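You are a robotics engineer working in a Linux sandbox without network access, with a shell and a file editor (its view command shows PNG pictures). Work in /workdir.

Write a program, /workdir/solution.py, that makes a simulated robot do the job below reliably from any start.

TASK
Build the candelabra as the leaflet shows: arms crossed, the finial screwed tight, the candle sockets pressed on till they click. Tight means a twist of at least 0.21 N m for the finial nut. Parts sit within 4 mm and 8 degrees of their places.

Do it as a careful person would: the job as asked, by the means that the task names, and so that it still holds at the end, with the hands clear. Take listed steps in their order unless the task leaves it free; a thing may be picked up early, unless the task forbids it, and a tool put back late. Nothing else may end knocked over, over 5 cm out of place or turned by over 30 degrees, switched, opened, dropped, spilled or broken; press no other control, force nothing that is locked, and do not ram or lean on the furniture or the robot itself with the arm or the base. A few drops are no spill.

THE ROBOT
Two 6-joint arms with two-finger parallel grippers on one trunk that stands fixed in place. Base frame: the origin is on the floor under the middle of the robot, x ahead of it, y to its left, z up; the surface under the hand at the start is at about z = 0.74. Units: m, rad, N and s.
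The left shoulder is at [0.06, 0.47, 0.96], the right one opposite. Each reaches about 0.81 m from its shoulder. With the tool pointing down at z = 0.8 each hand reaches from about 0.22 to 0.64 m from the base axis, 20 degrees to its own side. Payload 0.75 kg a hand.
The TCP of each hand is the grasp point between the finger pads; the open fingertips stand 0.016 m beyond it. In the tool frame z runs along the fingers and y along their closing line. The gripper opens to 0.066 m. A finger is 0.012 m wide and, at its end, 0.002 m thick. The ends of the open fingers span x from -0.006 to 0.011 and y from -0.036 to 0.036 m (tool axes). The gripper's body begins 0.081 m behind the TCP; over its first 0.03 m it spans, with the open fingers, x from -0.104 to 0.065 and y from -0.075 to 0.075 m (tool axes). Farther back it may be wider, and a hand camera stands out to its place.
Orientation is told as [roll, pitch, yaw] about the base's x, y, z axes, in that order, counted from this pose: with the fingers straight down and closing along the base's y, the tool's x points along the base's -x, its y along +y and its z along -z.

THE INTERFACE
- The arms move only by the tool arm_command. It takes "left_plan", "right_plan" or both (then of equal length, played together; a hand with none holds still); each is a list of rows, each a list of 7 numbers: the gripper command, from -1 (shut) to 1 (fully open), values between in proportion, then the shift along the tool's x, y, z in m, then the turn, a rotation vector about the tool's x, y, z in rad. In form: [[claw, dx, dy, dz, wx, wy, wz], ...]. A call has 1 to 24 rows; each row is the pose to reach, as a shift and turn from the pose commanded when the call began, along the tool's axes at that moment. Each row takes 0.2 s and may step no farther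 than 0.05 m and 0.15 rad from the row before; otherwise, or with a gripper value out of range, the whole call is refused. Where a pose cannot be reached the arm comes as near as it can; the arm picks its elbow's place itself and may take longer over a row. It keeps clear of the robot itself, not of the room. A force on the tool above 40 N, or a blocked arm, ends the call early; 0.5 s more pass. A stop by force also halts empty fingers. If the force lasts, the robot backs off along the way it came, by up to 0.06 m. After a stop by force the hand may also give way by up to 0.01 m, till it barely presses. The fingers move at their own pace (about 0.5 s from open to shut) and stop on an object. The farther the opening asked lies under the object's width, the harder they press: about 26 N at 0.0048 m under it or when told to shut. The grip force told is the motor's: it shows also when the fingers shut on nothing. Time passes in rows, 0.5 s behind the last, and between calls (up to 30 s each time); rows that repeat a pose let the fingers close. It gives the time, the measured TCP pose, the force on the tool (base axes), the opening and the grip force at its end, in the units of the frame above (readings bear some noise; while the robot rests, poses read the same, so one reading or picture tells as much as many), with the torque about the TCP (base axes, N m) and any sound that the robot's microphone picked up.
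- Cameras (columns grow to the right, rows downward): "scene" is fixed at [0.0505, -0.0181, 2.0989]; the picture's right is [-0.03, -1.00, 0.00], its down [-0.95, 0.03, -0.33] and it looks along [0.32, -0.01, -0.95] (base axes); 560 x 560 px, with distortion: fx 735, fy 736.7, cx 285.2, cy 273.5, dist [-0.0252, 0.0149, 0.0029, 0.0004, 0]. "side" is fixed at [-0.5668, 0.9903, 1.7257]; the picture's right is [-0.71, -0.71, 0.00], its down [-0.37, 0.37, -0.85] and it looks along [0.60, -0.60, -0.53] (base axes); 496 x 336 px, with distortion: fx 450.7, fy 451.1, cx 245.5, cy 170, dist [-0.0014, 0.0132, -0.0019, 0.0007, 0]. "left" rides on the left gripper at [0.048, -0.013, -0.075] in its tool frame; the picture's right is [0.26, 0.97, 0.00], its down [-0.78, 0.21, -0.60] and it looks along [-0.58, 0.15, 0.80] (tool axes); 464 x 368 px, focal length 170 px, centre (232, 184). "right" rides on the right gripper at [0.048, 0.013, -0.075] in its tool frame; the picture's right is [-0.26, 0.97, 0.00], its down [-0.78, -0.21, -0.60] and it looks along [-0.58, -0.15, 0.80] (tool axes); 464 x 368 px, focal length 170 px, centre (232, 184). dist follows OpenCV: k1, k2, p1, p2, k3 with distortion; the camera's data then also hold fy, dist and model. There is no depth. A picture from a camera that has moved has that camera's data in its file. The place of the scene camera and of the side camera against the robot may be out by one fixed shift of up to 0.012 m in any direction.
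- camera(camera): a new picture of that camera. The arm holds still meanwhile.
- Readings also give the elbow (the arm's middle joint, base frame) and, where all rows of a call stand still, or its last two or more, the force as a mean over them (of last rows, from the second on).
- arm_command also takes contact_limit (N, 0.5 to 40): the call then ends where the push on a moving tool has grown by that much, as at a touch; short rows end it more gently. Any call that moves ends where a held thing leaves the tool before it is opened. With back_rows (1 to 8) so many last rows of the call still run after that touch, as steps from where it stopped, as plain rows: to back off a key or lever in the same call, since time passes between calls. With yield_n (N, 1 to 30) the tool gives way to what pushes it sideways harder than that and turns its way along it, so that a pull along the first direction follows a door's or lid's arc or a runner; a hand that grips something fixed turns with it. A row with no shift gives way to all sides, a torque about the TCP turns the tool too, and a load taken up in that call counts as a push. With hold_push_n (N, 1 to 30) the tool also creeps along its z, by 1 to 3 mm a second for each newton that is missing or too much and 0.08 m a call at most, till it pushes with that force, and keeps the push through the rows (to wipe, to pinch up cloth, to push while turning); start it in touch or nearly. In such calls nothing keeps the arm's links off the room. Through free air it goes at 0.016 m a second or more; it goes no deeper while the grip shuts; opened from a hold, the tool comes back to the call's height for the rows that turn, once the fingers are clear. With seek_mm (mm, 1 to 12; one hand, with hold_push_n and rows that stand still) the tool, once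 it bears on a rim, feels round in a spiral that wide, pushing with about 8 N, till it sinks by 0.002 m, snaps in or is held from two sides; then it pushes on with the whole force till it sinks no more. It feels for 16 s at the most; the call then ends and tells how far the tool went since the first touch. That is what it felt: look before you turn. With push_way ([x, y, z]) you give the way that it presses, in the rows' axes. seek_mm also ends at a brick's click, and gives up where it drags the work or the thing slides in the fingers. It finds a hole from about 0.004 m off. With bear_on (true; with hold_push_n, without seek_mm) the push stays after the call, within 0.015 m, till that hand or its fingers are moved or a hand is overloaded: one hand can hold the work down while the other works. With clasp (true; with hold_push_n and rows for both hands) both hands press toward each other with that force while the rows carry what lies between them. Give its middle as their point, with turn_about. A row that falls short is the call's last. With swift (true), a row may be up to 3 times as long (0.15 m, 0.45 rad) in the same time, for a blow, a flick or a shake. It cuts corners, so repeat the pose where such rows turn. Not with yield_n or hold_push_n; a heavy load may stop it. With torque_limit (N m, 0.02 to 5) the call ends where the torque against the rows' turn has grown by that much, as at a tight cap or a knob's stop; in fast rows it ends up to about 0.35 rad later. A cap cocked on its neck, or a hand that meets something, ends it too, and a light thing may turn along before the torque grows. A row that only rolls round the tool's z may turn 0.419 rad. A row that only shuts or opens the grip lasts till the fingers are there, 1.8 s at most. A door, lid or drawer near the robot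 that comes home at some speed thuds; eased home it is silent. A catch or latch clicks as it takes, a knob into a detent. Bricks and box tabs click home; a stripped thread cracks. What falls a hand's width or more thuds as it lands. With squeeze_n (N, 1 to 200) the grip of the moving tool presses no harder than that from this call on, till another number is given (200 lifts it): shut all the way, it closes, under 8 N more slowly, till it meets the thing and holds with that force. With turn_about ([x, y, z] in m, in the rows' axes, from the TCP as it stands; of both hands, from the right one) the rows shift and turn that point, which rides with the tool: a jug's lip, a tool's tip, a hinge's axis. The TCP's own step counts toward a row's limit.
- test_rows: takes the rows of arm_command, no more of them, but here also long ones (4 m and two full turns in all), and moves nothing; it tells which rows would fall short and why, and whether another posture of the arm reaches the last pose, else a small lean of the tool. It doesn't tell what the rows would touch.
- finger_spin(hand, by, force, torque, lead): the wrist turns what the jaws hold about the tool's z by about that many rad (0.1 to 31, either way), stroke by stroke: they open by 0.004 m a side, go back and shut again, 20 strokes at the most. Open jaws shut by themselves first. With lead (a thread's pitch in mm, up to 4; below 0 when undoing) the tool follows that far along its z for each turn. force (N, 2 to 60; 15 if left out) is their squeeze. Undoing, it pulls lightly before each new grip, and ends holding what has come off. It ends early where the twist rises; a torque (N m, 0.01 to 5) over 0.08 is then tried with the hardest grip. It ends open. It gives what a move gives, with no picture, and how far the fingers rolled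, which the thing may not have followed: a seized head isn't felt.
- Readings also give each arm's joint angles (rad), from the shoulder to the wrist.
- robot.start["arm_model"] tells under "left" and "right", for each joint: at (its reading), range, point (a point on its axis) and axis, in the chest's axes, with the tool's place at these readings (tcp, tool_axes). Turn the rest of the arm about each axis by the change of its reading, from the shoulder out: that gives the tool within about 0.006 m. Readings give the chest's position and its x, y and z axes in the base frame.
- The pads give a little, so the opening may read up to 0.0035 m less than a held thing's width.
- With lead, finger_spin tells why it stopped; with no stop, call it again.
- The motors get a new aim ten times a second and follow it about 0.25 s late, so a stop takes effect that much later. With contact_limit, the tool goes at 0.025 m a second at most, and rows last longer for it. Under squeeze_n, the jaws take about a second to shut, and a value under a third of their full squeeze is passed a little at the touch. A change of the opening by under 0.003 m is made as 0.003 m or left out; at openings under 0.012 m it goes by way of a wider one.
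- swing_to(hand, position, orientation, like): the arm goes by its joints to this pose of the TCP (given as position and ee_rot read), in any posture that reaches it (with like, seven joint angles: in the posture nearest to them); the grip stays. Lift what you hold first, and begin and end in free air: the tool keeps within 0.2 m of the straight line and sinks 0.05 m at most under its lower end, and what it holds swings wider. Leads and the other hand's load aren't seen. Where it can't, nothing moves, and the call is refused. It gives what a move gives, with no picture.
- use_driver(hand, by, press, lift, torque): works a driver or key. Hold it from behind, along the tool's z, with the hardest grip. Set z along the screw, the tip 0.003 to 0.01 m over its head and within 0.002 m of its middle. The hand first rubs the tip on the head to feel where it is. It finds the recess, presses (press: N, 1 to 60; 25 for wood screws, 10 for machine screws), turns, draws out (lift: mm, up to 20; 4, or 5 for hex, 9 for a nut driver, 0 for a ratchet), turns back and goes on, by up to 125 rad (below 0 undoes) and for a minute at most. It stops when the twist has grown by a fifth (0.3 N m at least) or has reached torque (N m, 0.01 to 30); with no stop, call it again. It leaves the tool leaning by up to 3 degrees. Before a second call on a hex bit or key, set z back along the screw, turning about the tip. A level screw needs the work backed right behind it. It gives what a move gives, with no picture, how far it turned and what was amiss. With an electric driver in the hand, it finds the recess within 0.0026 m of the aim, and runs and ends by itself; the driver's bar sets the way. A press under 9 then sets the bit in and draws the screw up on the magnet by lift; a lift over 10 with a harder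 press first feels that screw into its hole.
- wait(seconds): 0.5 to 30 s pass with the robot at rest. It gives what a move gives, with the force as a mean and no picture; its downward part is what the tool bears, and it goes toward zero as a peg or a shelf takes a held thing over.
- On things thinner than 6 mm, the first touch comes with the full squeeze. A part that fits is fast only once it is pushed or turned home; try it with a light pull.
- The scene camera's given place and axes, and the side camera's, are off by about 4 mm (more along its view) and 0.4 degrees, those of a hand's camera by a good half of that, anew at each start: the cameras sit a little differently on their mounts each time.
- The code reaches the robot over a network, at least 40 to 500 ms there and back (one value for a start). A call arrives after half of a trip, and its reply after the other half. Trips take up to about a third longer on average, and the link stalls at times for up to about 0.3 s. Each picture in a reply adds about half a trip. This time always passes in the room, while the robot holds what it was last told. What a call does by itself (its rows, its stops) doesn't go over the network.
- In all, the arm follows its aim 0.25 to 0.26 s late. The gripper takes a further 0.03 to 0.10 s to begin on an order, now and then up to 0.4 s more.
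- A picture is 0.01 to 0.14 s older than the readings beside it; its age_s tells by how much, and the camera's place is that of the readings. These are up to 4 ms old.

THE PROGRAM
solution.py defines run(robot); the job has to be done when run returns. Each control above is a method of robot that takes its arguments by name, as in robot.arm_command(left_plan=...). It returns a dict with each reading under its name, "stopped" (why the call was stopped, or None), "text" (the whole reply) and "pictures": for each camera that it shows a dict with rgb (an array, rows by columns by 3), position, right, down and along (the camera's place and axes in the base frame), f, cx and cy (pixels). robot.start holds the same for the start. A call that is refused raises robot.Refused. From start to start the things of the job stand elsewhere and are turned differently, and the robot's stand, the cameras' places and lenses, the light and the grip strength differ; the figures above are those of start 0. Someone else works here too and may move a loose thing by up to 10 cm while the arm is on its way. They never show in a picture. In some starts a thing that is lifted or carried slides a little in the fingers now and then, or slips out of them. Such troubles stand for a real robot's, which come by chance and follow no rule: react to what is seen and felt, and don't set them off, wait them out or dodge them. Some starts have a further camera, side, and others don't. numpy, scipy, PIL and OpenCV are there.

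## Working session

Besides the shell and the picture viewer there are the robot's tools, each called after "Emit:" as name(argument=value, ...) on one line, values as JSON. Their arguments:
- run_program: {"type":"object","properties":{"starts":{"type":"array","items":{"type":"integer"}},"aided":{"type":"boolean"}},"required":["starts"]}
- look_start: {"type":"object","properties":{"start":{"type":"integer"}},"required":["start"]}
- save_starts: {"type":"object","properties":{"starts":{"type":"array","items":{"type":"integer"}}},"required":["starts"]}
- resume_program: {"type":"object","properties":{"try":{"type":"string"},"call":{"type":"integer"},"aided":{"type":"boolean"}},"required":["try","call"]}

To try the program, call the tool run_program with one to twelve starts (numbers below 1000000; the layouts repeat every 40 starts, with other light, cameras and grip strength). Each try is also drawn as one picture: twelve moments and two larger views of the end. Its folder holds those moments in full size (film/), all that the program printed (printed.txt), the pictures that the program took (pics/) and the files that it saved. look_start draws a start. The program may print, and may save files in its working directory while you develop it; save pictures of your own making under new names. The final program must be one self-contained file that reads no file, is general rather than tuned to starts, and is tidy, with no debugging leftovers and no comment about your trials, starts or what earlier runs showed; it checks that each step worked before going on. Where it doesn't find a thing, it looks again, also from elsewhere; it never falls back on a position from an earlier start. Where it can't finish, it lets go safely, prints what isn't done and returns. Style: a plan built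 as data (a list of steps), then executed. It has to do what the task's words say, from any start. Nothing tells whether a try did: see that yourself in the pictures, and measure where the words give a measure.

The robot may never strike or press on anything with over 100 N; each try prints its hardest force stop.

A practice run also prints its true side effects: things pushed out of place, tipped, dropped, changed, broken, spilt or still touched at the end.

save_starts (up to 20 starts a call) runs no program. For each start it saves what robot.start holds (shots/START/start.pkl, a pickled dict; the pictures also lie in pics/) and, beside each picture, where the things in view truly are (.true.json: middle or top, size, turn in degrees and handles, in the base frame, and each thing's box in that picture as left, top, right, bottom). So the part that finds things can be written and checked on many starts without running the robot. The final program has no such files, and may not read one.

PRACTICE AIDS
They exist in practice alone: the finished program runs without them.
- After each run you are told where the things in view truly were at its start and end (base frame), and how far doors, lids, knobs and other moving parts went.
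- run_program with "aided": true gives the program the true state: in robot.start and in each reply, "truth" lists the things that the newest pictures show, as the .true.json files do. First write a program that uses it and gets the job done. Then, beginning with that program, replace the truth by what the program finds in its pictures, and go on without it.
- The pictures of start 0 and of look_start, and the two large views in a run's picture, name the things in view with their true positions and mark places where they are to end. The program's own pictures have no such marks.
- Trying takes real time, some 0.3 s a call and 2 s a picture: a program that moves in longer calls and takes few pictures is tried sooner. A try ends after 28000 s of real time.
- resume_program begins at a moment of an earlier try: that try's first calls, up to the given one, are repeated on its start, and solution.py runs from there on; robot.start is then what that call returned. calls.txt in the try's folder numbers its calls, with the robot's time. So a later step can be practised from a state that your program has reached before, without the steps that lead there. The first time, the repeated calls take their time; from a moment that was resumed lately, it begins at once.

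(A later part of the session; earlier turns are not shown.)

```bash
cd /workdir && ls && wc -l src/*.py && cat mk.py && cat dev/drop.py && ls runs | tail -20
```

```text
an1.py
an2.py
an3.py
an4.py
an5.py
an6.py
an7.py
dev
ed.py
exp1.py
fitk.py
kin.py
lay.py
mf.py
mi.py
mk.py
mos.py
mv.py
off.py
pics
rect.py
runs
sfm.py
shots
show.py
solution.py
src
st.py
start0
stats.py
t.py
t1.py
t10.py
t11.py
t12.py
t13.py
t14.py
t15.py
t16.py
t17.py
t18.py
t2.py
t3.py
t4.py
t5.py
t6.py
t7.py
t8.py
t9.py
t_cal.py
t_det.py
t_e.py
t_f.py
t_plan.py
t_rim.py
t_rim2.py
truecam.py
v
   70 src/a_base.py
  487 src/b_vision.py
  314 src/c_arm.py
  427 src/d_bench.py
  211 src/e_hands.py
  416 src/f_job.py
   70 src/g_run.py
 1995 total
#!/usr/bin/env python
# mk.py final | mk.py dev [stop=N] [from=runs/NNN_startS:step] [extra=dev/x.py]
import sys,glob,pickle,zlib,base64
src=''.join(open(f).read() for f in sorted(glob.glob('/workdir/src/[a-z]_*.py')))
o=dict(a.split('=') for a in sys.argv[2:])
if sys.argv[1]=='dev':
    res,first='',0
    if 'from' in o:
        d,first=o['from'].split(':');first=int(first);S=pickle.load(open(d+'/log.pkl','rb'))['states'][first]
        res=base64.b64encode(zlib.compress(pickle.dumps(S))).decode();print('resume at call',S['n'],len(res))
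    if 'extra' in o: src+='\n'+open(o['extra']).read()
    src+='\nSTOP=%s\nFIRST=%d\nRESUME=%r\n'%(o.get('stop',0),first,res)+open('/workdir/dev/wrap.py').read()
open('/workdir/solution.py','w').write(src);compile(src,'s','exec')
DROPS = {'purple bead': [0.9, -0.5], 'spacer': [0.5], 'pink bead': [1.2], 'arm': [0.3], 'finial': [0.3], 'ring': [0.6], 'socket': [0.5, -0.8], 'candle': [0.2, -0.3]}
_offer = offer
def offer(bench, arm, *a):
    todo = DROPS.get(arm.held.kind)
    if todo:
        tilt = todo.pop(0); part = arm.holding()
        spot = bench.spots(part, standing(part.kind), arm, np.vstack([bench.columns(), bench.reserved + [0, 0, .05, 0, 0]]), 1)[0]
        poses = [(spot.p + (0.10 + 0.06 * (part.kind == 'candle')) * UP, attitude(h, np.clip(np.arccos(-arm.R[2, 2]) + tilt, -.5, 1.1))) for h in HEADINGS]
        _, i = bench.best_pose(arm, poses, 0.06, bench.columns(), 0)
        bench.travel(arm, arm.joints(*poses[i])); say('  DROP', part.kind, arm.p)
        arm.grip(min(arm.width + .012, WIDEST)); arm.grip(0); raise Failed('dropped')
    return _offer(bench, arm, *a)
056_start6
056_start8
056_start9
057_start22
057_start28
057_start29
057_start30
057_start33
057_start34
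057_start35
057_start36
057_start37
057_start38
057_start39
058_start1
058_start12
058_start17
058_start20
058_start34
058_start5
```

```bash
cd /workdir && cat src/a_base.py src/b_vision.py
```

```text
"""Build the candelabra of the leaflet with two arms.

The parts are found in the scene camera's picture and then serve as landmarks to calibrate both arms and
their cameras. The job itself is the list PLAN, which is worked off step by step; every step is checked.
"""
import collections
import contextlib
import functools
import itertools

import cv2
import numpy as np
from scipy.optimize import least_squares, linear_sum_assignment
from scipy.spatial.transform import Rotation

TABLE = 0.74
UP = np.array([0.0, 0.0, 1.0])
DOWNWARD = np.diag([-1.0, 1.0, -1.0])


class Failed(Exception):
    """A step did not work; it may be tried again."""


# ---------------------------------------------------------------- geometry

def turn(vector):
    return cv2.Rodrigues(np.asarray(vector, float))[0]


def turn_of(matrix):
    return Rotation.from_matrix(matrix).as_rotvec()


def rz(angle):
    c, s = np.cos(angle), np.sin(angle)
    return np.array([[c, -s, 0], [s, c, 0], [0, 0, 1]])


def ry(angle):
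    c, s = np.cos(angle), np.sin(angle)
    return np.array([[c, 0, s], [0, 1, 0], [-s, 0, c]])


def wrap(angle, period=2 * np.pi):
    return (angle + period / 2) % period - period / 2


def level(angle):
    """The horizontal unit vector at this angle."""
    return np.array([np.cos(angle), np.sin(angle), 0.0])


def bearing(vector):
    return np.arctan2(vector[1], vector[0])


def apart(a, b):
    """The horizontal distance between two points."""
    return np.hypot(a[0] - b[0], a[1] - b[1])


def attitude(heading, lean=0.0):
    """Tool axes: fingers down, then leaned forward along the heading; they close across it."""
    return rz(heading) @ ry(-lean) @ DOWNWARD


def ramp(value, low, high):
    return np.clip((value - low) / (high - low), 0, 1)


# ---------------------------------------------------------------- the parts

def annulus(inner, outer, *centres):
    return lambda u, v: np.any([abs(np.hypot(u - c, v) - (inner + outer) / 2) <= (outer - inner) / 2
                                for c in centres or (0,)], axis=0)


def strips(u0, u1, v0, v1):
    return lambda u, v: (abs(u) >= u0) & (abs(u) <= u1) & (abs(v) >= v0) & (abs(v) <= v1)


def rectangle(u, v, z):
    corners = [(u, v, z), (-u, v, z), (-u, -v, z), (u, -v, z)]
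    return list(zip(corners, corners[1:] + corners[:1]))


def solid(*circles, sides=28, x=0.0):
    """The corners of the convex solid that these circles (radius, height) span."""
    angles = (np.arange(sides) + 0.5) * 2 * np.pi / sides
    return np.vstack([np.c_[x + r * np.cos(angles), r * np.sin(angles), z + 0 * angles] for r, z in circles])


PIN, FLANGE, PIN_TOP, CUP = 0.095, 0.031, 0.047, 0.034
COLLAR, SQUARE_TOP, ROD_TOP = 0.034, 0.154, 0.169
WITHIN_REACH = (0.14, -0.66), (0.8, 0.62)
CANDLE_HOLES = (-0.078, -0.026, 0.026, 0.078)
MAT, GREY, PURPLE, PINK, WARM, BRIGHT, DIM, SOLID = range(8)

# Each kind of part, upright with its origin under its middle:
#   rims   circles (radius, height, offset along x) and
#   lines  straight edges that show from above,
#   hulls  convex solids whose outlines show,
#   close  those whose outlines show only in the hand,
#   zones  what a map from above shows at a height round it (tone, height, region),
#   body   upright cylinders (offset along x, radius, height) that enclose it,
#   grip   its width between the fingers, the height at which they hold it and how far beyond the TCP that is,
#   leans  how far the hand may lean for that, if not as it likes,
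#   period the turn after which it looks the same, if it is not round,
#   rough  how far its facets stray from a round outline.
# One that may fall over also has
#   tilts  the angles at which it comes to rest,
#   sides  the solids and
#   soles  the circles underneath that show then,
#   fallen its zones when it lies on its side,
#   rights the tilt from which it falls upright when let go, if no hand can turn it all the way.
BEAD = dict(hulls=[solid((0.0117, 0.028), (0.018, 0.019), (0.018, 0.009))], rims=[(0.006, 0.028, 0)], rough=0.0005,
            body=[(0, 0.019, 0.028)], grip=(0.037, 0.014, 0.008), tilts=(0.96, np.pi / 2), soles=[(0.006, 0, 0)],
            sides=[solid((0.0117, 0.028), (0.018, 0.019), (0.018, 0.009), (0.0117, 0))])
GEM = solid((0.012, 0.0135), (0.0144, 0.02), (0.0144, 0.029), (0.0015, 0.044))
PINS = [solid((0.0035, FLANGE + 0.003), (0.0035, PIN_TOP), sides=12, x=x) for x in (-PIN, PIN)]
BAR = np.array(list(itertools.product((0.016, 0.075), (-0.0045, 0.0045), (0.002, 0.01))))
KINDS = {
    'foot': dict(rims=[(0.07, 0.014, 0), (0.03, 0.023, 0)], grip=(0.009, 0.058, 0.005), leans=(0.75, 0.85, 0.95),
                 body=[(0, 0.07, 0.014), (0, 0.03, 0.024), (0, 0.014, COLLAR)],
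                 zones=[(GREY, 0.012, annulus(0, 0.064)), (BRIGHT, 0.012, annulus(0.02, 0.06)),
                        (MAT, 0.008, annulus(0.076, 0.083))]),
    'rod': dict(hulls=[solid((0.0053, COLLAR), (0.0053, SQUARE_TOP - 0.001), sides=4),
                       solid((0.0025, SQUARE_TOP + 0.004), (0.0025, ROD_TOP), sides=12)], body=[(0, 0.005, ROD_TOP)]),
    'rack': dict(lines=rectangle(0.105, 0.0275, 0.025), period=np.pi,
                 body=[(x, 0.0275, 0.025) for x in np.linspace(-0.088, 0.088, 11)],
                 zones=[(WARM, 0.025, strips(0, 0.1, 0, 0.022)), (MAT, 0.02, strips(0, 0.1, 0.035, 0.042)),
                        (MAT, 0.02, strips(0.112, 0.12, 0, 0.025))]),
    'arm': dict(rims=[(0.0145, 0.014, 0), (0.011, FLANGE, -PIN), (0.011, FLANGE, PIN)], hulls=PINS,
                lines=rectangle(0.004, 0.004, 0.014) + [((0.016 * s, y, 0.011), (0.062 * s, y, 0.011))
                                                        for s in (-1, 1) for y in (-0.006, 0.006)],
                period=np.pi, grip=(0.029, 0.009, 0.009), leans=(0, 0.15, 0.3, 0.45),
                body=[(0, 0.0145, 0.014)] + [(x * s, r, h) for s in (-1, 1) for x, r, h in (
                    (0.022, 0.007, 0.012), (0.034, 0.007, 0.012), (0.046, 0.007, 0.012), (0.058, 0.007, 0.012),
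                    (0.07, 0.007, 0.016), (0.08, 0.007, 0.024), (PIN, 0.011, FLANGE), (PIN, 0.004, PIN_TOP))],
                zones=[(GREY, 0.011, strips(0, 0.066, 0, 0.004)), (MAT, 0.011, strips(0.022, 0.07, 0.011, 0.016)),
                       (GREY, 0.014, annulus(0.007, 0.012)), (GREY, FLANGE, annulus(0, 0.009, -PIN, PIN))],
                tilts=(np.pi / 2, 1.77), rights=0.7, soles=[(0.0145, 0, 0)],
                sides=[solid((0.0145, 0), (0.0145, 0.014)), *PINS, BAR, BAR * [-1, 1, 1]],
                fallen=[(GREY, 0.02, strips(0, 0.066, 0, 0.003)), (MAT, 0.015, strips(0, 0.055, 0.013, 0.018)),
                        (MAT, 0.015, strips(0.095, 0.11, 0, 0.003))]),
    'pin': dict(rims=[(0.011, 0, 0)], hulls=[solid((0.0035, 0.003), (0.0035, PIN_TOP - FLANGE), sides=12)],
                body=[(0, 0.0035, PIN_TOP - FLANGE)]),
    'purple bead': dict(BEAD, zones=[(PURPLE, 0.018, annulus(0.011, 0.016)), (MAT, 0.016, annulus(0.024, 0.028))]),
    'pink bead': dict(BEAD, zones=[(PINK, 0.018, annulus(0.011, 0.016)), (MAT, 0.016, annulus(0.024, 0.028))]),
    'finial': dict(hulls=[GEM], sides=[np.vstack([GEM, solid((0.011, 0))])], tilts=(1.4, np.pi / 2, 2.28),
                   body=[(0, 0.015, 0.044)], grip=(0.028, 0.0245, 0.005), leans=(0,), rough=0.0006,
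                   zones=[(PINK, 0.026, annulus(0, 0.011)), (MAT, 0.024, annulus(0.02, 0.024))],
                   soles=[(0.011, 0, 0), (0.0025, 0, 0)],
                   fallen=[(PINK, 0.018, annulus(0, 0.01, -0.004)), (GREY, 0.02, annulus(0, 0.006, 0.015)),
                           (MAT, 0.015, strips(0, 0.02, 0.02, 0.024))]),
    'spacer': dict(rims=[(0.0158, 0.013, 0), (0.006, 0.013, 0)], body=[(0, 0.016, 0.013)], grip=(0.03, 0.009, 0.009),
                   zones=[(GREY, 0.013, annulus(0.008, 0.013)), (BRIGHT, 0.013, annulus(0.008, 0.012)),
                          (DIM, 0.013, annulus(0, 0.003)), (MAT, 0.012, annulus(0.021, 0.025))],
                   tilts=(np.pi / 2,), sides=[solid((0.0158, 0), (0.0158, 0.013))], soles=[(0.0158, 0, 0), (0.006, 0, 0)],
                   fallen=[(SOLID, 0.028, strips(0, 0.004, 0, 0.01)), (MAT, 0.016, annulus(0.022, 0.026))]),
    'ring': dict(rims=[(0.0255, 0.014, 0), (0.0228, 0.014, 0), (0.004, 0.005, 0)], body=[(0, 0.026, 0.014)],
                 grip=(0.051, 0.009, 0.009),
                 zones=[(GREY, 0.008, annulus(0.008, 0.017)), (GREY, 0.012, annulus(0.018, 0.023)),
                        (MAT, 0.012, annulus(0.032, 0.037))], tilts=(np.pi,), rights=1.4,
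                 sides=[solid((0.0255, 0.014), (0.0255, 0.005), (0.014, 0))], soles=[(0.014, 0, 0), (0.004, 0, 0)]),
    'socket': dict(rims=[(0.014, CUP, 0), (0.0108, CUP, 0)], body=[(0, 0.014, CUP)], grip=(0.027, 0.026, 0.006),
                   zones=[(GREY, CUP, annulus(0.009, 0.012)), (GREY, 0.03, annulus(0, 0.006)),
                          (MAT, CUP, annulus(0.018, 0.022))], tilts=(1.31, np.pi / 2, np.pi),
                   close=[solid((0.011, 0), (0.0135, 0.016), (0.0135, CUP))],
                   sides=[solid((0.0105, 0), (0.014, 0.014), (0.014, CUP))], soles=[(0.0105, 0, 0), (0.0035, 0, 0)],
                   fallen=[(SOLID, 0.022, strips(0, 0.014, 0, 0.007)), (MAT, 0.015, strips(0, 0.018, 0.02, 0.024)),
                           (MAT, 0.015, strips(0.024, 0.028, 0, 0.012))]),
    'candle': dict(hulls=[solid((0.01, 0), (0.01, 0.089))], rims=[(0.01, 0.089, 0)], grip=(0.02, 0.066, 0.006),
                   body=[(0, 0.01, 0.089), (0, 0.004, 0.109)], tilts=(np.pi / 2,), soles=[(0.01, 0, 0)],
                   zones=[(SOLID, height, annulus(0, 0.007)) for height in (0.02, 0.055, 0.089)],
                   sides=[solid((0.01, 0), (0.01, 0.089)), solid((0.003, 0.094), (0.0035, 0.099), (0.0005, 0.109))],
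                   fallen=[(SOLID, 0.015, strips(0, 0.042, 0, 0.006)), (MAT, 0.01, strips(0, 0.045, 0.015, 0.019)),
                           (MAT, 0.01, strips(0.052, 0.058, 0.007, 0.012))]),
}


class Part:
    def __init__(self, kind, position, axes=None):
        self.kind, self.shape = kind, KINDS[kind]
        self.p = np.array(position, float)
        self.R = np.eye(3) if axes is None else axes

    @property
    def yaw(self):
        return bearing(self.R[:, 0])

    @property
    def upright(self):
        return bool(self.R[2, 2] > 0.9)

    def at(self, x=0.0, z=0.0):
        return self.p + self.R @ [x, 0, z]

    @property
    def middle(self):
        return self.at(0, self.shape['body'][0][2] / 2)

    def moved(self, position, axes=None):
        return Part(self.kind, position, self.R if axes is None else axes)

    def outline(self, view):
        """Points on the edges that the part shows in this view, and the edges' directions there."""
        points, along = [np.zeros((0, 3))], [np.zeros((0, 3))]
        eye = (view.c - self.p) @ self.R[:, 2]
        for radius, z, x in [rim for rim in self.shape.get('rims', ()) if eye > rim[1]] + \
                [rim for rim in self.shape.get('soles', ()) if eye < rim[1]]:
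            angles = np.linspace(0, 2 * np.pi, int(12 + 1500 * radius), endpoint=False)
            c, s = np.cos(angles), np.sin(angles)
            points.append(np.c_[x + radius * c, radius * s, z + 0 * c])
            along.append(np.c_[-s, c, 0 * c])
        lines = list(self.shape.get('lines', ())) * self.upright
        close = self.shape.get('close', ()) if np.linalg.norm(view.c - self.p) < 0.135 else ()
        for cloud in self.shape.get('hulls' if self.upright else 'sides', close):
            pixels = np.float32(view.project(self.p + cloud @ self.R.T))
            corners = cloud[cv2.convexHull(pixels, returnPoints=False)[:, 0]]
            lines += zip(corners, np.roll(corners, 1, axis=0))
        for a, b in lines:
            step = np.subtract(b, a)
            count = int(np.linalg.norm(step) / 0.004) + 1
            points.append(a + np.outer((np.arange(count) + 0.5) / count, step))
            along.append(np.tile(step / np.linalg.norm(step), (count, 1)))
        return self.p + np.vstack(points) @ self.R.T, np.vstack(along) @ self.R.T


def hinge(kind):
    """The part's own axis about which it falls over."""
    return np.eye(3)[0 if kind == 'arm' else 1]


def tipped(kind, yaw, tilt):
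    return rz(yaw) @ turn(-tilt * hinge(kind))


def resting(kind, place, axes):
    """A part that rests on the table with these axes and with its middle over this place."""
    part = Part(kind, np.zeros(3), axes)
    lowest = 0 if part.upright else (np.vstack(part.shape['sides']) @ axes[2]).min()
    return part.moved(np.r_[(place - part.middle)[:2], TABLE - lowest])


# ---------------------------------------------------------------- pictures

class View:
    """A picture from a pinhole camera at c with the axes R; `free` marks where nothing of the robot is."""

    def __init__(self, picture):
        self.f, self.middle = picture['f'], np.array([picture['cx'], picture['cy']]) - 0.5
        self.c = np.array(picture['position'], float)
        self.R = Rotation.from_matrix(np.array([picture[k] for k in ('right', 'down', 'along')]).T).as_matrix()
        rgb = np.float32(picture['rgb'])
        self.free = np.ones(rgb.shape[:2], np.float32)
        if 'dist' in picture:
            def lens(fy):
                return np.array([[self.f, 0, self.middle[0]], [0, fy, self.middle[1]], [0, 0, 1]])
            rgb, self.free = (cv2.undistort(image, lens(picture['fy']), np.array(picture['dist'], float), None, lens(self.f))
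                              for image in (rgb, self.free))
        self.rgb = cv2.GaussianBlur(rgb, (0, 0), 0.6)

    def project(self, points):
        local = (np.asarray(points) - self.c) @ self.R
        return local[..., :2] / np.maximum(local[..., 2:], 0.01) * self.f + self.middle

    def on_plane(self, pixel, z):
        ray = self.R @ np.r_[(np.asarray(pixel) - self.middle) / self.f, 1]
        return self.c + ray * (z - self.c[2]) / ray[2]

    @staticmethod
    def sample(image, pixels):
        if not pixels.size:
            return np.zeros(pixels.shape[:-1] + image.shape[2:])
        return cv2.remap(image, np.float32(pixels[..., 0]), np.float32(pixels[..., 1]), cv2.INTER_LINEAR)

    def region(self, points):
        """The pixels within the outline of these points."""
        outline = cv2.convexHull(np.int32(np.clip(self.project(points), -4000, 4000)))
        return cv2.fillConvexPoly(np.zeros(self.free.shape, np.uint8), outline, 1)

    def covered(self, parts):
        """The pixels that these parts may cover."""
        mask = np.zeros(self.free.shape, np.uint8)
        for x, y, radius, bottom, top in cylinders(*parts):
            mask |= self.region(solid((radius + 0.003, bottom), (radius + 0.003, top)) + [x, y, 0])
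        return mask

    def mat_round(self, part, others):
        """The share of mat in what shows round the part."""
        band = (cv2.dilate(self.covered([part]), np.ones((11, 11))) > self.covered([part, *others])) & (self.free > 0.9)
        return self.colours()[band, MAT].mean() if band.any() else 1.0

    def hide_fingers(self, fingers):
        near = cv2.dilate(sum(map(self.region, fingers)), np.ones((25, 25)))
        light = self.rgb.max(axis=2)
        dark = np.uint8(near * (light < max(0.42 * np.median(light[near == 0]), 1.6 * np.median(light[near > 0]))))
        dark = cv2.morphologyEx(dark, cv2.MORPH_OPEN, np.ones((3, 3)))
        self.free[cv2.dilate(dark, np.ones((5, 5))) > 0] = 0

    def tones(self):
        """Green, blue and brightness of each pixel, as logarithms against those of the mat."""
        red, green, blue = np.moveaxis(np.log(self.rgb + 10), 2, 0)
        tones = np.dstack([green - (red + blue) / 2, blue - red, (red + green + blue) / 3])
        mat = tones[(tones[..., 0] > 0.1) & (abs(tones[..., 1]) < 0.25)]
        return tones - np.float32(np.median(mat, axis=0) if len(mat) else (0.16, 0, 4.8))

    def without(self, parts):
        """The tones that the picture would have without these parts, but with the bare rack."""
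        tones = self.tones() * (1 - self.covered(parts))[..., None]
        for rack in (self.covered([part]) > 0 for part in parts if part.kind == 'rack'):
            tones[rack] = np.median(self.tones()[rack], axis=0)
        return tones

    def colours(self, backdrop=0):
        """How much each pixel looks like MAT, GREY, PURPLE, PINK, WARM, BRIGHT, DIM and anything SOLID. What has the
        tones of the backdrop counts as mat."""
        tones = self.tones()
        green, blue, light = np.moveaxis(tones, 2, 0)
        solid = ramp(np.minimum(*(np.linalg.norm((tones - usual) * [1, 0.5, 0], axis=2) for usual in (0, backdrop))),
                     0.055, 0.115)
        gem = ramp(-green, 0.26, 0.36)
        warm = ramp(-blue, 0.18, 0.3) * (1 - gem)
        pink = gem * ramp(-blue, -0.1, 0.1)
        return np.float32(np.dstack([1 - solid, solid * (1 - gem) * (1 - warm), gem - pink, pink, warm,
                                     ramp(light, -0.3, 0.2), ramp(-light, -0.55, -0.1), solid]))


class Map:
    """What several views show on level planes over a rectangle of the table."""
    CELL = 0.002

    def __init__(self, views, low, high, backdrop=0):
        self.x, self.y = (np.arange(low[k], high[k], self.CELL) for k in (0, 1))
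        self.views = [(view, view.colours(backdrop)) for view in views]
        self.layers = {}

    def layer(self, height):
        if height not in self.layers:
            points = np.stack(np.broadcast_arrays(self.x[:, None], self.y[None, :], TABLE + height), axis=-1)
            total, weights = 0, 1e-6
            for view, colours in self.views:
                pixels, distance = view.project(points), np.linalg.norm(points - view.c, axis=-1)
                steep = ramp((view.c[2] - TABLE - height) / distance, 0.5, 0.9)
                weight = np.float32(view.sample(view.free, pixels) * steep ** 2 * (view.f / distance / 500) ** 2)[..., None]
                total = total + weight * np.dstack([view.sample(colours[..., k:k + 4], pixels) for k in (0, 4)])
                weights = weights + weight
            self.layers[height] = total / np.maximum(weights, 0.02)
        return self.layers[height]

    def score(self, zones, period=None):
        """For each cell: how well a part with these zones fits there (0 to 1), and its best yaw."""
        grid = np.arange(-64, 65) * self.CELL
        best, yaws = np.zeros((2, len(self.x), len(self.y)), np.float32)
        for yaw in np.arange(0, period, 0.07) if period else [0.0]:
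            u, v, _ = np.moveaxis(np.stack(np.broadcast_arrays(grid[:, None], grid[None, :], 0), axis=-1) @ rz(yaw), 2, 0)
            score = 1
            for tone, height, region in zones:
                kernel = np.float32(region(u, v))
                trim = 64 - np.abs(np.argwhere(kernel) - 64).max()
                kernel = kernel[trim:129 - trim, trim:129 - trim]
                score = score * cv2.filter2D(np.ascontiguousarray(self.layer(height)[..., tone]), -1,
                                             kernel / kernel.sum(), borderType=cv2.BORDER_CONSTANT)
            yaws[score > best] = yaw
            best = np.maximum(best, score)
        return cv2.GaussianBlur(best, (0, 0), 0.8), yaws

    def point(self, cell):
        return np.array([self.x[cell[0]], self.y[cell[1]], TABLE])

    def covered(self, part, margin):
        return np.any([np.hypot(self.x[:, None] - x, self.y[None, :] - y) < radius + margin
                       for x, y, radius, _, _ in cylinders(part)], axis=0)


def cylinders(*parts):
    """Upright cylinders (x, y, radius, bottom, top) that enclose the parts."""
    found = []
    for part in parts:
        for x, radius, height in part.shape['body']:
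            if part.upright:
                found.append((*part.at(x)[:2], radius, part.p[2], part.p[2] + height))
            else:
                found += [(*p[:2], radius, p[2] - radius, p[2] + radius)
                          for p in (part.at(x, z) for z in np.linspace(0.008, height - 0.008, 5))]
    return np.array(found).reshape(-1, 5)


def unhidden(points, eye, parts):
    """Which of the points are seen from the eye past these parts."""
    x, y, radius, bottom, top = cylinders(*parts).T[:, :, None]
    ray = eye - points
    first, last = (np.clip((z - points[:, 2]) / np.maximum(ray[:, 2], 1e-4), 0, 1) for z in (bottom, top))
    x, y = x - points[:, 0], y - points[:, 1]
    nearest = np.clip((x * ray[:, 0] + y * ray[:, 1]) / (ray[:, 0] ** 2 + ray[:, 1] ** 2), first, last)
    inside = np.hypot(x - nearest * ray[:, 0], y - nearest * ray[:, 1]) < radius + 0.001
    return ~np.any(inside & (last > first + 0.005), axis=0)


def edges(parts, view, others):
    """The points of the parts' edges that the view shows, and the edges' directions there."""
    found = []
    for part in parts:
        points, along = part.outline(view)
        seen = view.sample(view.free, view.project(points)[None])[0] > 0.99
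        seen &= unhidden(points, view.c, [other for other in (*parts, *others) if other is not part])
        found.append((points[seen], along[seen]))
    return [np.vstack(column) for column in zip(*found)]


def edge_profiles(parts, views, freedom, others, span):
    """For the points of the parts' edges: how many pixels each freedom moves them across the edge, the contrast at
    offsets of up to `span` pixels (by default as far as the freedom takes them), and how sharp they can be."""
    seen, rough = [], parts[0].shape.get('rough', 0.0003)
    for view in views:
        points, along = edges(parts, view, others)
        if len(points) >= 8:
            pixels = view.project(points)
            tangent = view.project(points + 1e-4 * along) - pixels
            tangent /= np.linalg.norm(tangent, axis=1, keepdims=True) + 1e-12
            normal = tangent[:, ::-1] * [1, -1]
            shifted = [view.project(points + 0.01 * (f[:3] + np.cross(f[3:], points - parts[0].p))) for f in freedom]
            seen.append((view, pixels, tangent, normal, ((np.array(shifted) - pixels) * normal).sum(axis=2).T / 0.01,
                         np.hypot(0.5, rough * view.f / np.linalg.norm(points - view.c, axis=1))))
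    if not seen:
        return None
    slope, blur = (np.concatenate([entry[k] for entry in seen]) for k in (4, 5))
    span = span or np.clip(np.ceil(1.6 * np.linalg.norm(slope, axis=1).max()), 2, 24)
    offsets, strengths = np.arange(-span - 1, span + 1.01, 0.5), []
    for view, pixels, tangent, normal, _, _ in seen:
        across = pixels[:, None] + offsets[None, :, None] * normal[:, None]
        profile = sum(view.sample(view.rgb, across + k * tangent[:, None]) for k in (-1, 0, 1)) / 3
        light = profile.mean(axis=2, keepdims=True)
        profile = light + 2.2 * (profile - light)
        strengths.append(np.linalg.norm(profile[:, 2:] - profile[:, :-2], axis=2) / (light.mean(axis=1) + 25))
    return slope, np.vstack(strengths), offsets[1:-1], blur


def fit(parts, views, freedom, others=()):
    """Move the parts as one along `freedom` (rows of a shift and a turn, each as large as it may be off) until their
    edges lie on those of the pictures. Gives the share of the edges that this confirms."""
    freedom, moved, support = np.array(freedom, float), 0, 0.0
    for span in (None, 2.0, 2.0, 1.5):
        profiles = edge_profiles(parts, views, freedom, others, span)
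        if profiles is None:
            return 0.0
        slope, strength, offsets, blur = profiles
        rows = np.arange(len(slope))
        if span is None:
            count = (61, 41, 17, 9, 5, 5)[len(freedom) - 1]
            guesses = np.array(list(itertools.product(np.linspace(-1.5, 1.5, count), repeat=len(freedom))))
            cells = np.rint((guesses @ slope.T - offsets[0]) / 0.5).astype(int) + 1
            merit = np.pad(strength / (strength + 0.15), ((0, 0), (1, 1)))[rows, np.clip(cells, 0, len(offsets) + 1)]
            step = guesses[np.argmax(merit.mean(axis=1) - 0.004 * (guesses ** 2).sum(axis=1))]
        else:
            inner = strength[:, 1:-1]
            peaks = inner * ((inner >= strength[:, :-2]) & (inner > strength[:, 2:]))
            k = np.argmax(peaks * np.exp(-(offsets[1:-1] / span) ** 2), axis=1) + 1
            before, peak, after = strength[rows, k - 1], peaks[rows, k - 1], strength[rows, k + 1]
            error = offsets[k] + 0.25 * (after - before) / np.maximum(2 * peak - before - after, 1e-6) * (peak > 0)
            trust, step = ramp(peak, 0.02, 0.12), np.zeros(len(freedom))
            for _ in range(4):
                weight = trust / (1 + ((error - slope @ step) / blur) ** 2) / 2
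                step = np.linalg.solve(slope.T * weight @ slope + np.eye(len(freedom)),
                                       slope.T * weight @ error - moved)
            support = np.mean(ramp(peak, 0.02, 0.06) * (abs(error - slope @ step) < 1.6 * blur))
        moved = moved + step
        pivot, shift, twist = parts[0].p, (step @ freedom)[:3], turn((step @ freedom)[3:])
        for part in parts:
            part.p, part.R = pivot + shift + twist @ (part.p - pivot), twist @ part.R
    return support


def shifts(*sizes):
    return [np.r_[size * axis, 0, 0, 0] for size, axis in zip(sizes, np.eye(3))]


def turning(axis, size, about=(0, 0, 0)):
    """The freedom to turn about an axis through the point `about`, counted from the part's origin."""
    return np.r_[np.cross(about, axis), axis] * size


def sliding(part, shift):
    """The freedom of a part that rests on the table."""
    freedom = shifts(shift, shift)
    if 'period' in part.shape:
        freedom.append(turning(UP, 12 * shift))
    elif abs(part.R[2, 2]) < 0.9:
        freedom.append(turning(UP, 2.5 * shift / part.shape['body'][0][2], part.middle - part.p))
    return freedom


def candidates(chart, kind, taken, count, lying):
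    """The best places for a part of this kind, as (score, part), away from the parts `taken`."""
    shape, found = KINDS[kind], []
    score, yaws = chart.score(shape['fallen'], 2 * np.pi) if lying else chart.score(shape['zones'], shape.get('period'))
    for part in taken:
        score[chart.covered(part, 0.008)] = 0
    for _ in range(count):
        cell = np.unravel_index(np.argmax(score), score.shape)
        part = resting(kind, chart.point(cell), tipped(kind, yaws[cell], np.pi / 2 * lying))
        found.append((float(score[cell]), part))
        score[chart.covered(part, 0.008)] = 0
    return found


def agreement(part, views, others):
    """How well the views confirm a part where it is, allowing each of them its own small error."""
    return sum(fit([part.moved(part.p)], [view], shifts(0.001, 0.001), others) for view in views) / max(len(views), 1)


def identify(views, guess, others):
    """The pose in which a part near the guess agrees best with the views, as (support, part)."""
    rated, kind = [], guess.kind
    for tilt in (0, *guess.shape.get('tilts', ())):
        step = guess.shape.get('period', np.pi / 6) if 0 < tilt < np.pi else 6
        for yaw in bearing(guess.R @ hinge(kind)) - bearing(hinge(kind)) + np.arange(0, 6, step):
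            part = resting(kind, guess.middle, tipped(kind, yaw, tilt))
            fit([part], views, sliding(part, 0.005), others)
            fit([part], views, sliding(part, 0.0015), others)
            rated.append((agreement(part, views, others), part))
    rated.sort(key=lambda entry: -entry[0])
    for _, part in rated[:4] if len(views) > 1 and rated[0][0] < 0.7 else ():
        propped = part.moved(part.p + 0.006 * UP)
        for size in (1, 1, 0.4):
            turns = [turning(axis, 0.15 * size, propped.middle - propped.p) for axis in np.eye(3)]
            fit([propped], views, shifts(0.004 * size, 0.004 * size, 0.007 * size) + turns, others)
        rated.append((agreement(propped, views, others) - 0.1, propped))
    return max(rated, key=lambda entry: entry[0])


def detect(views, kinds, taken=()):
    """Find one part for each entry of `kinds`, lying as it comes in the kit, as far as the views show them."""
    chart, found, small = Map(views, *WITHIN_REACH), [], []
    for kind in KINDS:
        count = kinds.count(kind)
        for score, part in candidates(chart, kind, [*taken, *found], count + 2, kind == 'finial') if count else ():
            if score > 0.2:
                part.score = score * fit([part], views, sliding(part, 0.002))
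                small.append(part)
        if kind in ('foot', 'rack', 'arm'):
            found += sorted(small, key=lambda part: -part.score)[:count]
            small = []
    spots = []
    for part in small:
        spot = next((s for s in spots if apart(s[0].middle, part.middle) < 0.02), None)
        spots.append([part]) if spot is None else spot.append(part)
    wanted = [kind for kind in kinds if kind not in ('foot', 'rack', 'arm')]
    choice = [[max((p for p in spot if p.kind == kind), key=lambda p: p.score, default=None) for spot in spots]
              for kind in wanted]
    if spots and wanted:
        merit = [[part.score if part else 0 for part in row] for row in choice]
        found += [choice[i][j] for i, j in zip(*linear_sum_assignment(merit, maximize=True)) if choice[i][j]]
    return [part for part in found if part.score > 0.1]
```

```bash
cd /workdir && cat src/c_arm.py
```

```text
# ---------------------------------------------------------------- the arms

UPPER_ARM, FOREARM, HAND, BEND = 0.30585, 0.3, 0.19975, 0.196
LOWEST = np.array([-2.6, -1.7, 0.5, -2.9, 0.27, -2.98])
HIGHEST = np.array([2.6, 1.205, 2.95, 2.9, 2.13, 2.98])
STIFFNESS = np.array([250, 300, 250, 70, 70, 15])
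WIDEST = 0.066
EMPTY = 0.004  # fingers that shut farther than this hold nothing
TOUCH = 4.0  # the upward force that tells a touch from the joints' friction
SHOULDER_JOINT, ROLL_JOINT = np.eye(6)[1], np.eye(6)[5]
SWING, DYING = np.array([0.008, 0, 0.016, 0.012, 0.012, 0.008]), (1, -0.75, 0.58, -0.42, 0.3, -0.15, 0)

# Sections of a finger (z, x from, x to, thickness) and the boxes of the gripper's body (x, y, z ranges).
FINGER = np.array([(-0.078, -0.028, 0.028, 0.027), (-0.05, -0.028, 0.028, 0.027), (-0.01, -0.0135, 0.016, 0.012),
                   (0.016, -0.004, 0.008, 0.002)])
BODY = [((-0.025, 0.025), (-0.077, 0.077), (-0.102, -0.078)), ((0.025, 0.065), (-0.028, 0.028), (-0.102, -0.081)),
        ((-0.12, -0.04), (-0.026, 0.026), (-0.14, -0.093)), ((-0.04, 0.04), (-0.04, 0.04), (-0.22, -0.102))]


def finger_points(width, side, heights):
    points = []
    for z in heights:
        front, back, thickness = (np.interp(z, FINGER[:, 0], FINGER[:, k]) for k in (1, 2, 3))
        points += [(x, side * (width / 2 + y), z) for x in np.linspace(front, back, 4) for y in (0, thickness)]
    return np.array(points)


@functools.cache
def hand_points(width):
    """Points on the surface of the gripper, in its own axes."""
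    points = [finger_points(width, side, (0.016, 0.008, 0, -0.01, -0.022, -0.036, -0.05, -0.064)) for side in (-1, 1)]
    for box in BODY:
        grid = np.array(list(itertools.product(*(np.linspace(a, b, int((b - a) / 0.022) + 2) for a, b in box))))
        points.append(grid[np.isclose(grid[:, :, None], box).any(axis=(1, 2))])
    return np.vstack(points)


class Arm:
    """One arm. `q` holds its joint angles as read, `aim` those last commanded, `p` and `R` its true tool pose."""
    SPREAD = np.array([0.02, 0.01, 0.01] + [0.05] * 3 + [0.003] * 3 + [0.004] * 3)

    def __init__(self, robot, name):
        self.robot, self.name = robot, name
        self.side = 1 if name == 'left' else -1
        self.shoulder = np.array([0.06, 0.47 * self.side, 0.96])
        self.error = np.zeros(12)  # of the six joints, then of the camera's place and axes
        self.lag = np.array([[-3, 4, 1, -4, -3, -3], [3, 29, 20, 4, 3, 3]]) / 1000  # while rising, while falling
        self.opening, self.held = WIDEST, None
        self.balks = []  # postures in which the present step has failed
        self.read(robot.start)
        self.aim = self.q - self.lag.mean(axis=0)
        lens = View(robot.start['pictures'][name])
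        self.mount = self.R.T @ (lens.c - self.p), self.R.T @ lens.R
        self.rest = self.inverse(np.array([0.04, 0.73 * self.side, 1.05]), attitude(1.6 * self.side))

    def chain(self, q):
        """Elbow, tool place and tool axes at these joint angles."""
        elbow = self.shoulder + UPPER_ARM * (rz(q[0]) @ ry(q[1] + BEND))[:, 2]
        forearm = rz(q[0]) @ ry(q[1] + q[2])
        R = forearm @ rz(q[3]) @ ry(q[4]) @ rz(q[5])
        return elbow, elbow + FOREARM * forearm[:, 2] + HAND * R[:, 2], R

    def inverse(self, p, R):
        wrist = p - HAND * R[:, 2] - self.shoulder
        cosine = (wrist @ wrist - UPPER_ARM ** 2 - FOREARM ** 2) / (2 * UPPER_ARM * FOREARM)
        fold = np.arccos(np.clip(cosine, -1, 1))
        pitch = np.arctan2(np.hypot(*wrist[:2]), wrist[2]) - np.arctan2(FOREARM * np.sin(fold),
                                                                        UPPER_ARM + FOREARM * np.cos(fold))
        M = (rz(bearing(wrist)) @ ry(pitch + fold)).T @ R
        return np.array([bearing(wrist), pitch - BEND, fold + BEND, bearing(M[:, 2]),
                         np.arccos(np.clip(M[2, 2], -1, 1)), np.arctan2(M[2, 1], -M[2, 0])])

    def pose(self, q):
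        return self.chain(q + self.error[:6])[1:]

    def joints(self, p, R, slack=0.0):
        """The joint angles for a tool pose, or None if it is out of reach."""
        q = self.inverse(p, R) - self.error[:6]
        return q if np.all(q > LOWEST - slack) and np.all(q < HIGHEST + slack) else None

    def camera(self, q):
        p, R = self.pose(q)
        return p + R @ (self.mount[0] + self.error[6:9]), R @ turn(self.error[9:]) @ self.mount[1]

    def read(self, reply):
        self.reply, self.width = reply, reply[self.name + '_gripper_width']
        self.push, self.twist = reply[self.name + '_ft_force'][2], reply[self.name + '_wrist_torque'][2]
        axes = Rotation.from_euler('xyz', reply[self.name + '_ee_rot']).as_matrix() @ DOWNWARD
        self.q = self.inverse(np.array(reply[self.name + '_position']), axes)
        self.p, self.R = self.pose(self.q)

    def heard(self, *sounds):
        return any(sound in line for line in self.reply['text'].splitlines() if 'heard' in line for sound in sounds)

    def look(self):
        view = View(self.robot.camera(camera=self.name)['pictures'][self.name])
        view.eye, view.q = self, self.q
        view.c, view.R = self.camera(self.q)
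        view.hide_fingers([self.p + finger_points(self.width, side, (0.016, -0.06)) @ self.R.T for side in (-1, 1)])
        return view

    def rows_between(self, a, b):
        if np.allclose(a[:5], b[:5]):
            return int(abs(b[5] - a[5]) / 0.4) + 1
        poses = [self.chain(q) for q in np.linspace(a, b, 7)]
        return int(6 * max(max(np.linalg.norm(end - p) / 0.046, np.linalg.norm(turn_of(R.T @ axes)) / 0.14)
                           for (_, p, R), (_, end, axes) in zip(poses, poses[1:]))) + 1

    def send(self, aims, **options):
        """Command these joint angles one after the other."""
        steps = []
        for a, b in zip([self.aim, *aims], aims):
            count = self.rows_between(a, b)
            steps += [a + (b - a) * (k + 1) / count for k in range(count)]
        claw = float(np.clip(2 * self.opening / WIDEST - 1, -1, 1))
        for first in range(0, len(steps), 24):
            _, p0, R0 = self.chain(self.aim)
            rows = [[claw, *(R0.T @ (p - p0)).round(7).tolist(), *turn_of(R0.T @ R).round(7).tolist()]
                    for _, p, R in map(self.chain, steps[first:first + 24])]
            self.read(self.robot.arm_command(**{self.name + '_plan': rows}, **options))
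            self.aim = steps[first + len(rows) - 1]
            short = 'out of reach' in self.reply['text'] and 'squeeze_n' not in options
            if short or self.reply['stopped']:
                self.aim = self.q - self.lag.mean(axis=0)
                if 'torque_limit' in options:
                    return
                raise Failed(self.reply['stopped'] or f'the {self.name} arm fell short of its goal')

    def follow(self, path):
        """Pass through these joint angles; each command leads by the lag that friction gives the joint."""
        aims, lag = [], self.q - self.aim
        for before, q in zip([self.q, *path], path):
            lag = np.where(q - before > 3e-4, self.lag[0], np.where(q - before < -3e-4, self.lag[1], lag))
            aims.append(q - lag)
        self.send(aims)

    def straight(self, p, R, step=0.03):
        """The joint angles along the straight line to a tool pose; it ends with a short step."""
        shift, twist = p - self.p, turn_of(self.R.T @ R)
        count = int(max(np.linalg.norm(shift) / step, np.linalg.norm(twist) / (3.5 * step))) + 1
        path = [self.joints(self.p + shift * t, self.R @ turn(twist * t), 0.06)
                for t in np.r_[1:count, count - 0.3, count] / count]
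        if any(q is None for q in path) or np.abs(np.diff([self.q, *path], axis=0)).max() > 1:
            raise Failed(f'the {self.name} arm cannot go straight there')
        return path

    def line(self, p, R=None, step=0.03):
        self.follow(self.straight(p, self.R if R is None else R, step))

    def settle(self, p, R, tolerance=0.001):
        """Take up what friction has left of the way to a tool pose."""
        goal = self.straight(p, R)[-1]
        for _ in range(3):
            if np.linalg.norm(self.p - p) < tolerance or self.push > TOUCH:
                break
            left, lag = goal - self.q, self.q - self.aim
            lag = np.where(left > 0, np.minimum(self.lag[0], lag), np.maximum(self.lag[1], lag))
            self.send([np.where(abs(left) > np.array([1, 1.5, 2, 3, 3, 6]) / 1000, goal - lag, self.aim)])

    def holding(self, q=None):
        """The part in the hand, where it is at these joint angles."""
        p, R = self.pose(self.q if q is None else q)
        return self.held.moved(p + R @ self.held.p, R @ self.held.R)

    def relative(self, part):
        """The part in the tool's frame."""
        return part.moved(self.R.T @ (part.p - self.p), self.R.T @ part.R)

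    def lowered(self, q, offset, z):
        """These joint angles with the shoulder turned so that the tool's point `offset` is at the height z."""
        for _ in range(3):
            p, R = self.pose(q)
            point = p + R @ offset
            q = q + SHOULDER_JOINT * (point[2] - z) / ((point - self.shoulder) @ level(q[0]))
        return q

    def poise(self, p, R, offset, height, tolerance):
        """Come to rest `height` above a tool pose, so that the shoulder alone will bring the tool's point `offset`
        down on its place. Dying swings leave each joint in the middle of its friction; the wrist does the rest."""
        goal, target = self.joints(p, R, 0.1), p + R @ offset
        if goal is None:
            raise Failed(f'the {self.name} arm does not reach the place')
        self.follow([self.lowered(goal, offset, target[2] + height + 0.004)])
        middle = self.lag.mean(axis=0)
        aim = self.lowered(goal, offset, target[2] + height) - np.r_[0, self.lag[0, 1], middle[2:]]
        self.send([aim + SWING * size for size in DYING])

        def landing(q):
            place, axes = self.pose(self.lowered(q, offset, target[2]))
            return (place + axes @ offset)[:2]

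        for tries in range(8):
            miss = target[:2] - landing(self.q)
            if np.linalg.norm(miss) < tolerance * (1 + 0.1 * tries):
                break
            slope = np.array([landing(self.q + 0.001 * joint) - landing(self.q) for joint in np.eye(6)[3:5]]).T / 0.001
            middle[3:5] += (self.q - self.aim - middle)[3:5] / (tries + 2)
            aim[3:5] = self.q[3:5] + np.linalg.solve(slope.T @ slope + 0.0004 * np.eye(2), slope.T @ miss) - middle[3:5]
            self.send([aim + SWING * [0, 0, 0, 1, 1, 0] * size for size in DYING])

    def sink(self, offset, z):
        """Lower the tool's point `offset` to the height z by the shoulder alone; gives the height it came to."""
        left = self.lowered(self.q, offset, z)[1] - self.lag[0, 1] - self.aim[1]
        count = int(abs(left) / 0.006) + 1
        self.send([self.aim + SHOULDER_JOINT * left * (k + 1) / count for k in range(count)])
        return (self.p + self.R @ offset)[2]

    def compliance(self, offset):
        """How far each joint's command has to lead for a newton of downward push at the tool's point `offset`."""
        heights = np.array([(p + R @ offset)[2] for p, R in map(self.pose, [self.q, *(self.q + 0.001 * np.eye(6))])])
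        return (heights[0] - heights[1:]) / 0.001 / STIFFNESS

    def grip(self, opening, squeeze=200):
        self.opening = opening
        self.send([self.aim], squeeze_n=squeeze)

    def reset(self, q):
        """Go to these joint angles by the robot's own means, so that the commanded pose is known exactly."""
        _, p, R = self.chain(q)
        angles = Rotation.from_matrix(R @ DOWNWARD).as_euler('xyz')
        like = np.insert(q * [-self.side, 1, 1, -self.side, 1, -self.side], 2, 0)
        self.read(self.robot.swing_to(hand=self.name, position=p.tolist(), orientation=angles.tolist(),
                                      like=like.tolist()))
        self.aim = q


class Overhead:
    """The scene camera."""
    SPREAD = np.array([0.01] * 3 + [0.008] * 3)

    def __init__(self, robot):
        self.robot, self.error = robot, np.zeros(6)
        self.given = View(robot.start['pictures']['scene'])

    def camera(self, _):
        return self.given.c + self.error[:3], turn(self.error[3:]) @ self.given.R

    def look(self):
        view = View(self.robot.camera(camera='scene')['pictures']['scene'])
        view.eye, view.q = self, None
        view.c, view.R = self.camera(None)
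        return view


# ---------------------------------------------------------------- calibration

def in_sight(part, view):
    """Whether the view shows the part near enough, from above and clear of the fingers."""
    ray = part.at(0, 0.015) - view.c
    distance = np.linalg.norm(ray)
    return (distance / view.f < 0.0024 and -ray[2] > 0.55 * distance
            and view.sample(view.free, view.project(part.outline(view)[0])[None]).mean() > 0.8)


def align(view, parts):
    """Turn an uncalibrated view until the parts lie on what it shows."""
    colours = cv2.GaussianBlur(view.colours() * view.free[..., None], (0, 0), 1.2)
    turns = Rotation.from_rotvec(list(itertools.product(np.arange(-0.14, 0.141, 0.0175), repeat=3))).as_matrix()
    u, v = np.random.default_rng(0).uniform(-0.12, 0.12, (2, 60000))
    merit = 0
    for part in parts:
        if np.linalg.norm(part.p - view.c) < 0.45 and part.upright:
            score = 1
            for tone, height, region in part.shape['zones']:
                inside = np.flatnonzero(region(u, v))[:16]
                local = (part.p + np.c_[u[inside], v[inside], 0 * inside + height] @ part.R.T - view.c) @ view.R @ turns
                pixels = local[..., :2] / np.maximum(local[..., 2:], 0.01) * view.f + view.middle
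                score = score * view.sample(colours[..., tone], pixels).mean(axis=1)
            merit = merit + score
    view.R = view.R @ turns[np.argmax(merit)]


def sightings(view, parts, reach):
    """(view, part, height, pixel) for each part that the view shows well: where its middle lies in the picture."""
    found = []
    for part in parts:
        if part.kind != 'rack' and part.upright and in_sight(part, view):
            twin = part.moved(part.p)
            if fit([twin], [view], sliding(twin, reach / 1.8 * np.linalg.norm(part.p - view.c) / view.f)) > 0.5:
                height = twin.outline(view)[0][:, 2].mean() - twin.p[2]
                found.append((view, part, height, view.project(twin.at(0, height))))
    return found


def calibrate(eyes, views, sights):
    """Adjust the errors of arms and cameras, and the parts' places, until all sightings agree."""
    parts = list({id(part): part for _, part, _, _ in sights}.values())
    places = np.array([part.p for part in parts])
    index = np.array([parts.index(part) for _, part, _, _ in sights])
    rows = np.array([views.index(view) for view, _, _, _ in sights])
    lifted = places[index] + np.outer([height for _, _, height, _ in sights], UP)
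    pixels = np.array([(pixel - view.middle) / view.f for view, _, _, pixel in sights])
    focal = np.array([[view.f] for view, _, _, _ in sights])
    cuts = np.cumsum([len(eye.error) for eye in eyes])

    def misfit(x):
        *errors, shifts = np.split(x, cuts)
        for eye, error in zip(eyes, errors):
            eye.error = error * eye.SPREAD
        for view in views:
            view.c, view.R = view.eye.camera(view.q)
        shifts = np.c_[shifts.reshape(-1, 2), np.zeros(len(parts))] * 0.02
        for part, place in zip(parts, places + shifts):
            part.p = place
        local = np.einsum('ni,nij->nj', lifted + shifts[index] - np.array([view.c for view in views])[rows],
                          np.array([view.R for view in views])[rows])
        return np.r_[((local[:, :2] / local[:, 2:] - pixels) * focal / 0.45).ravel(), x]

    x = np.r_[np.concatenate([eye.error / eye.SPREAD for eye in eyes]), np.zeros(2 * len(parts))]
    for scale in (6.0, 2.0):
        x = least_squares(misfit, x, loss='cauchy', f_scale=scale, max_nfev=15).x
    return np.linalg.norm(misfit(x)[:2 * len(sights)].reshape(-1, 2), axis=1) * 0.45
```

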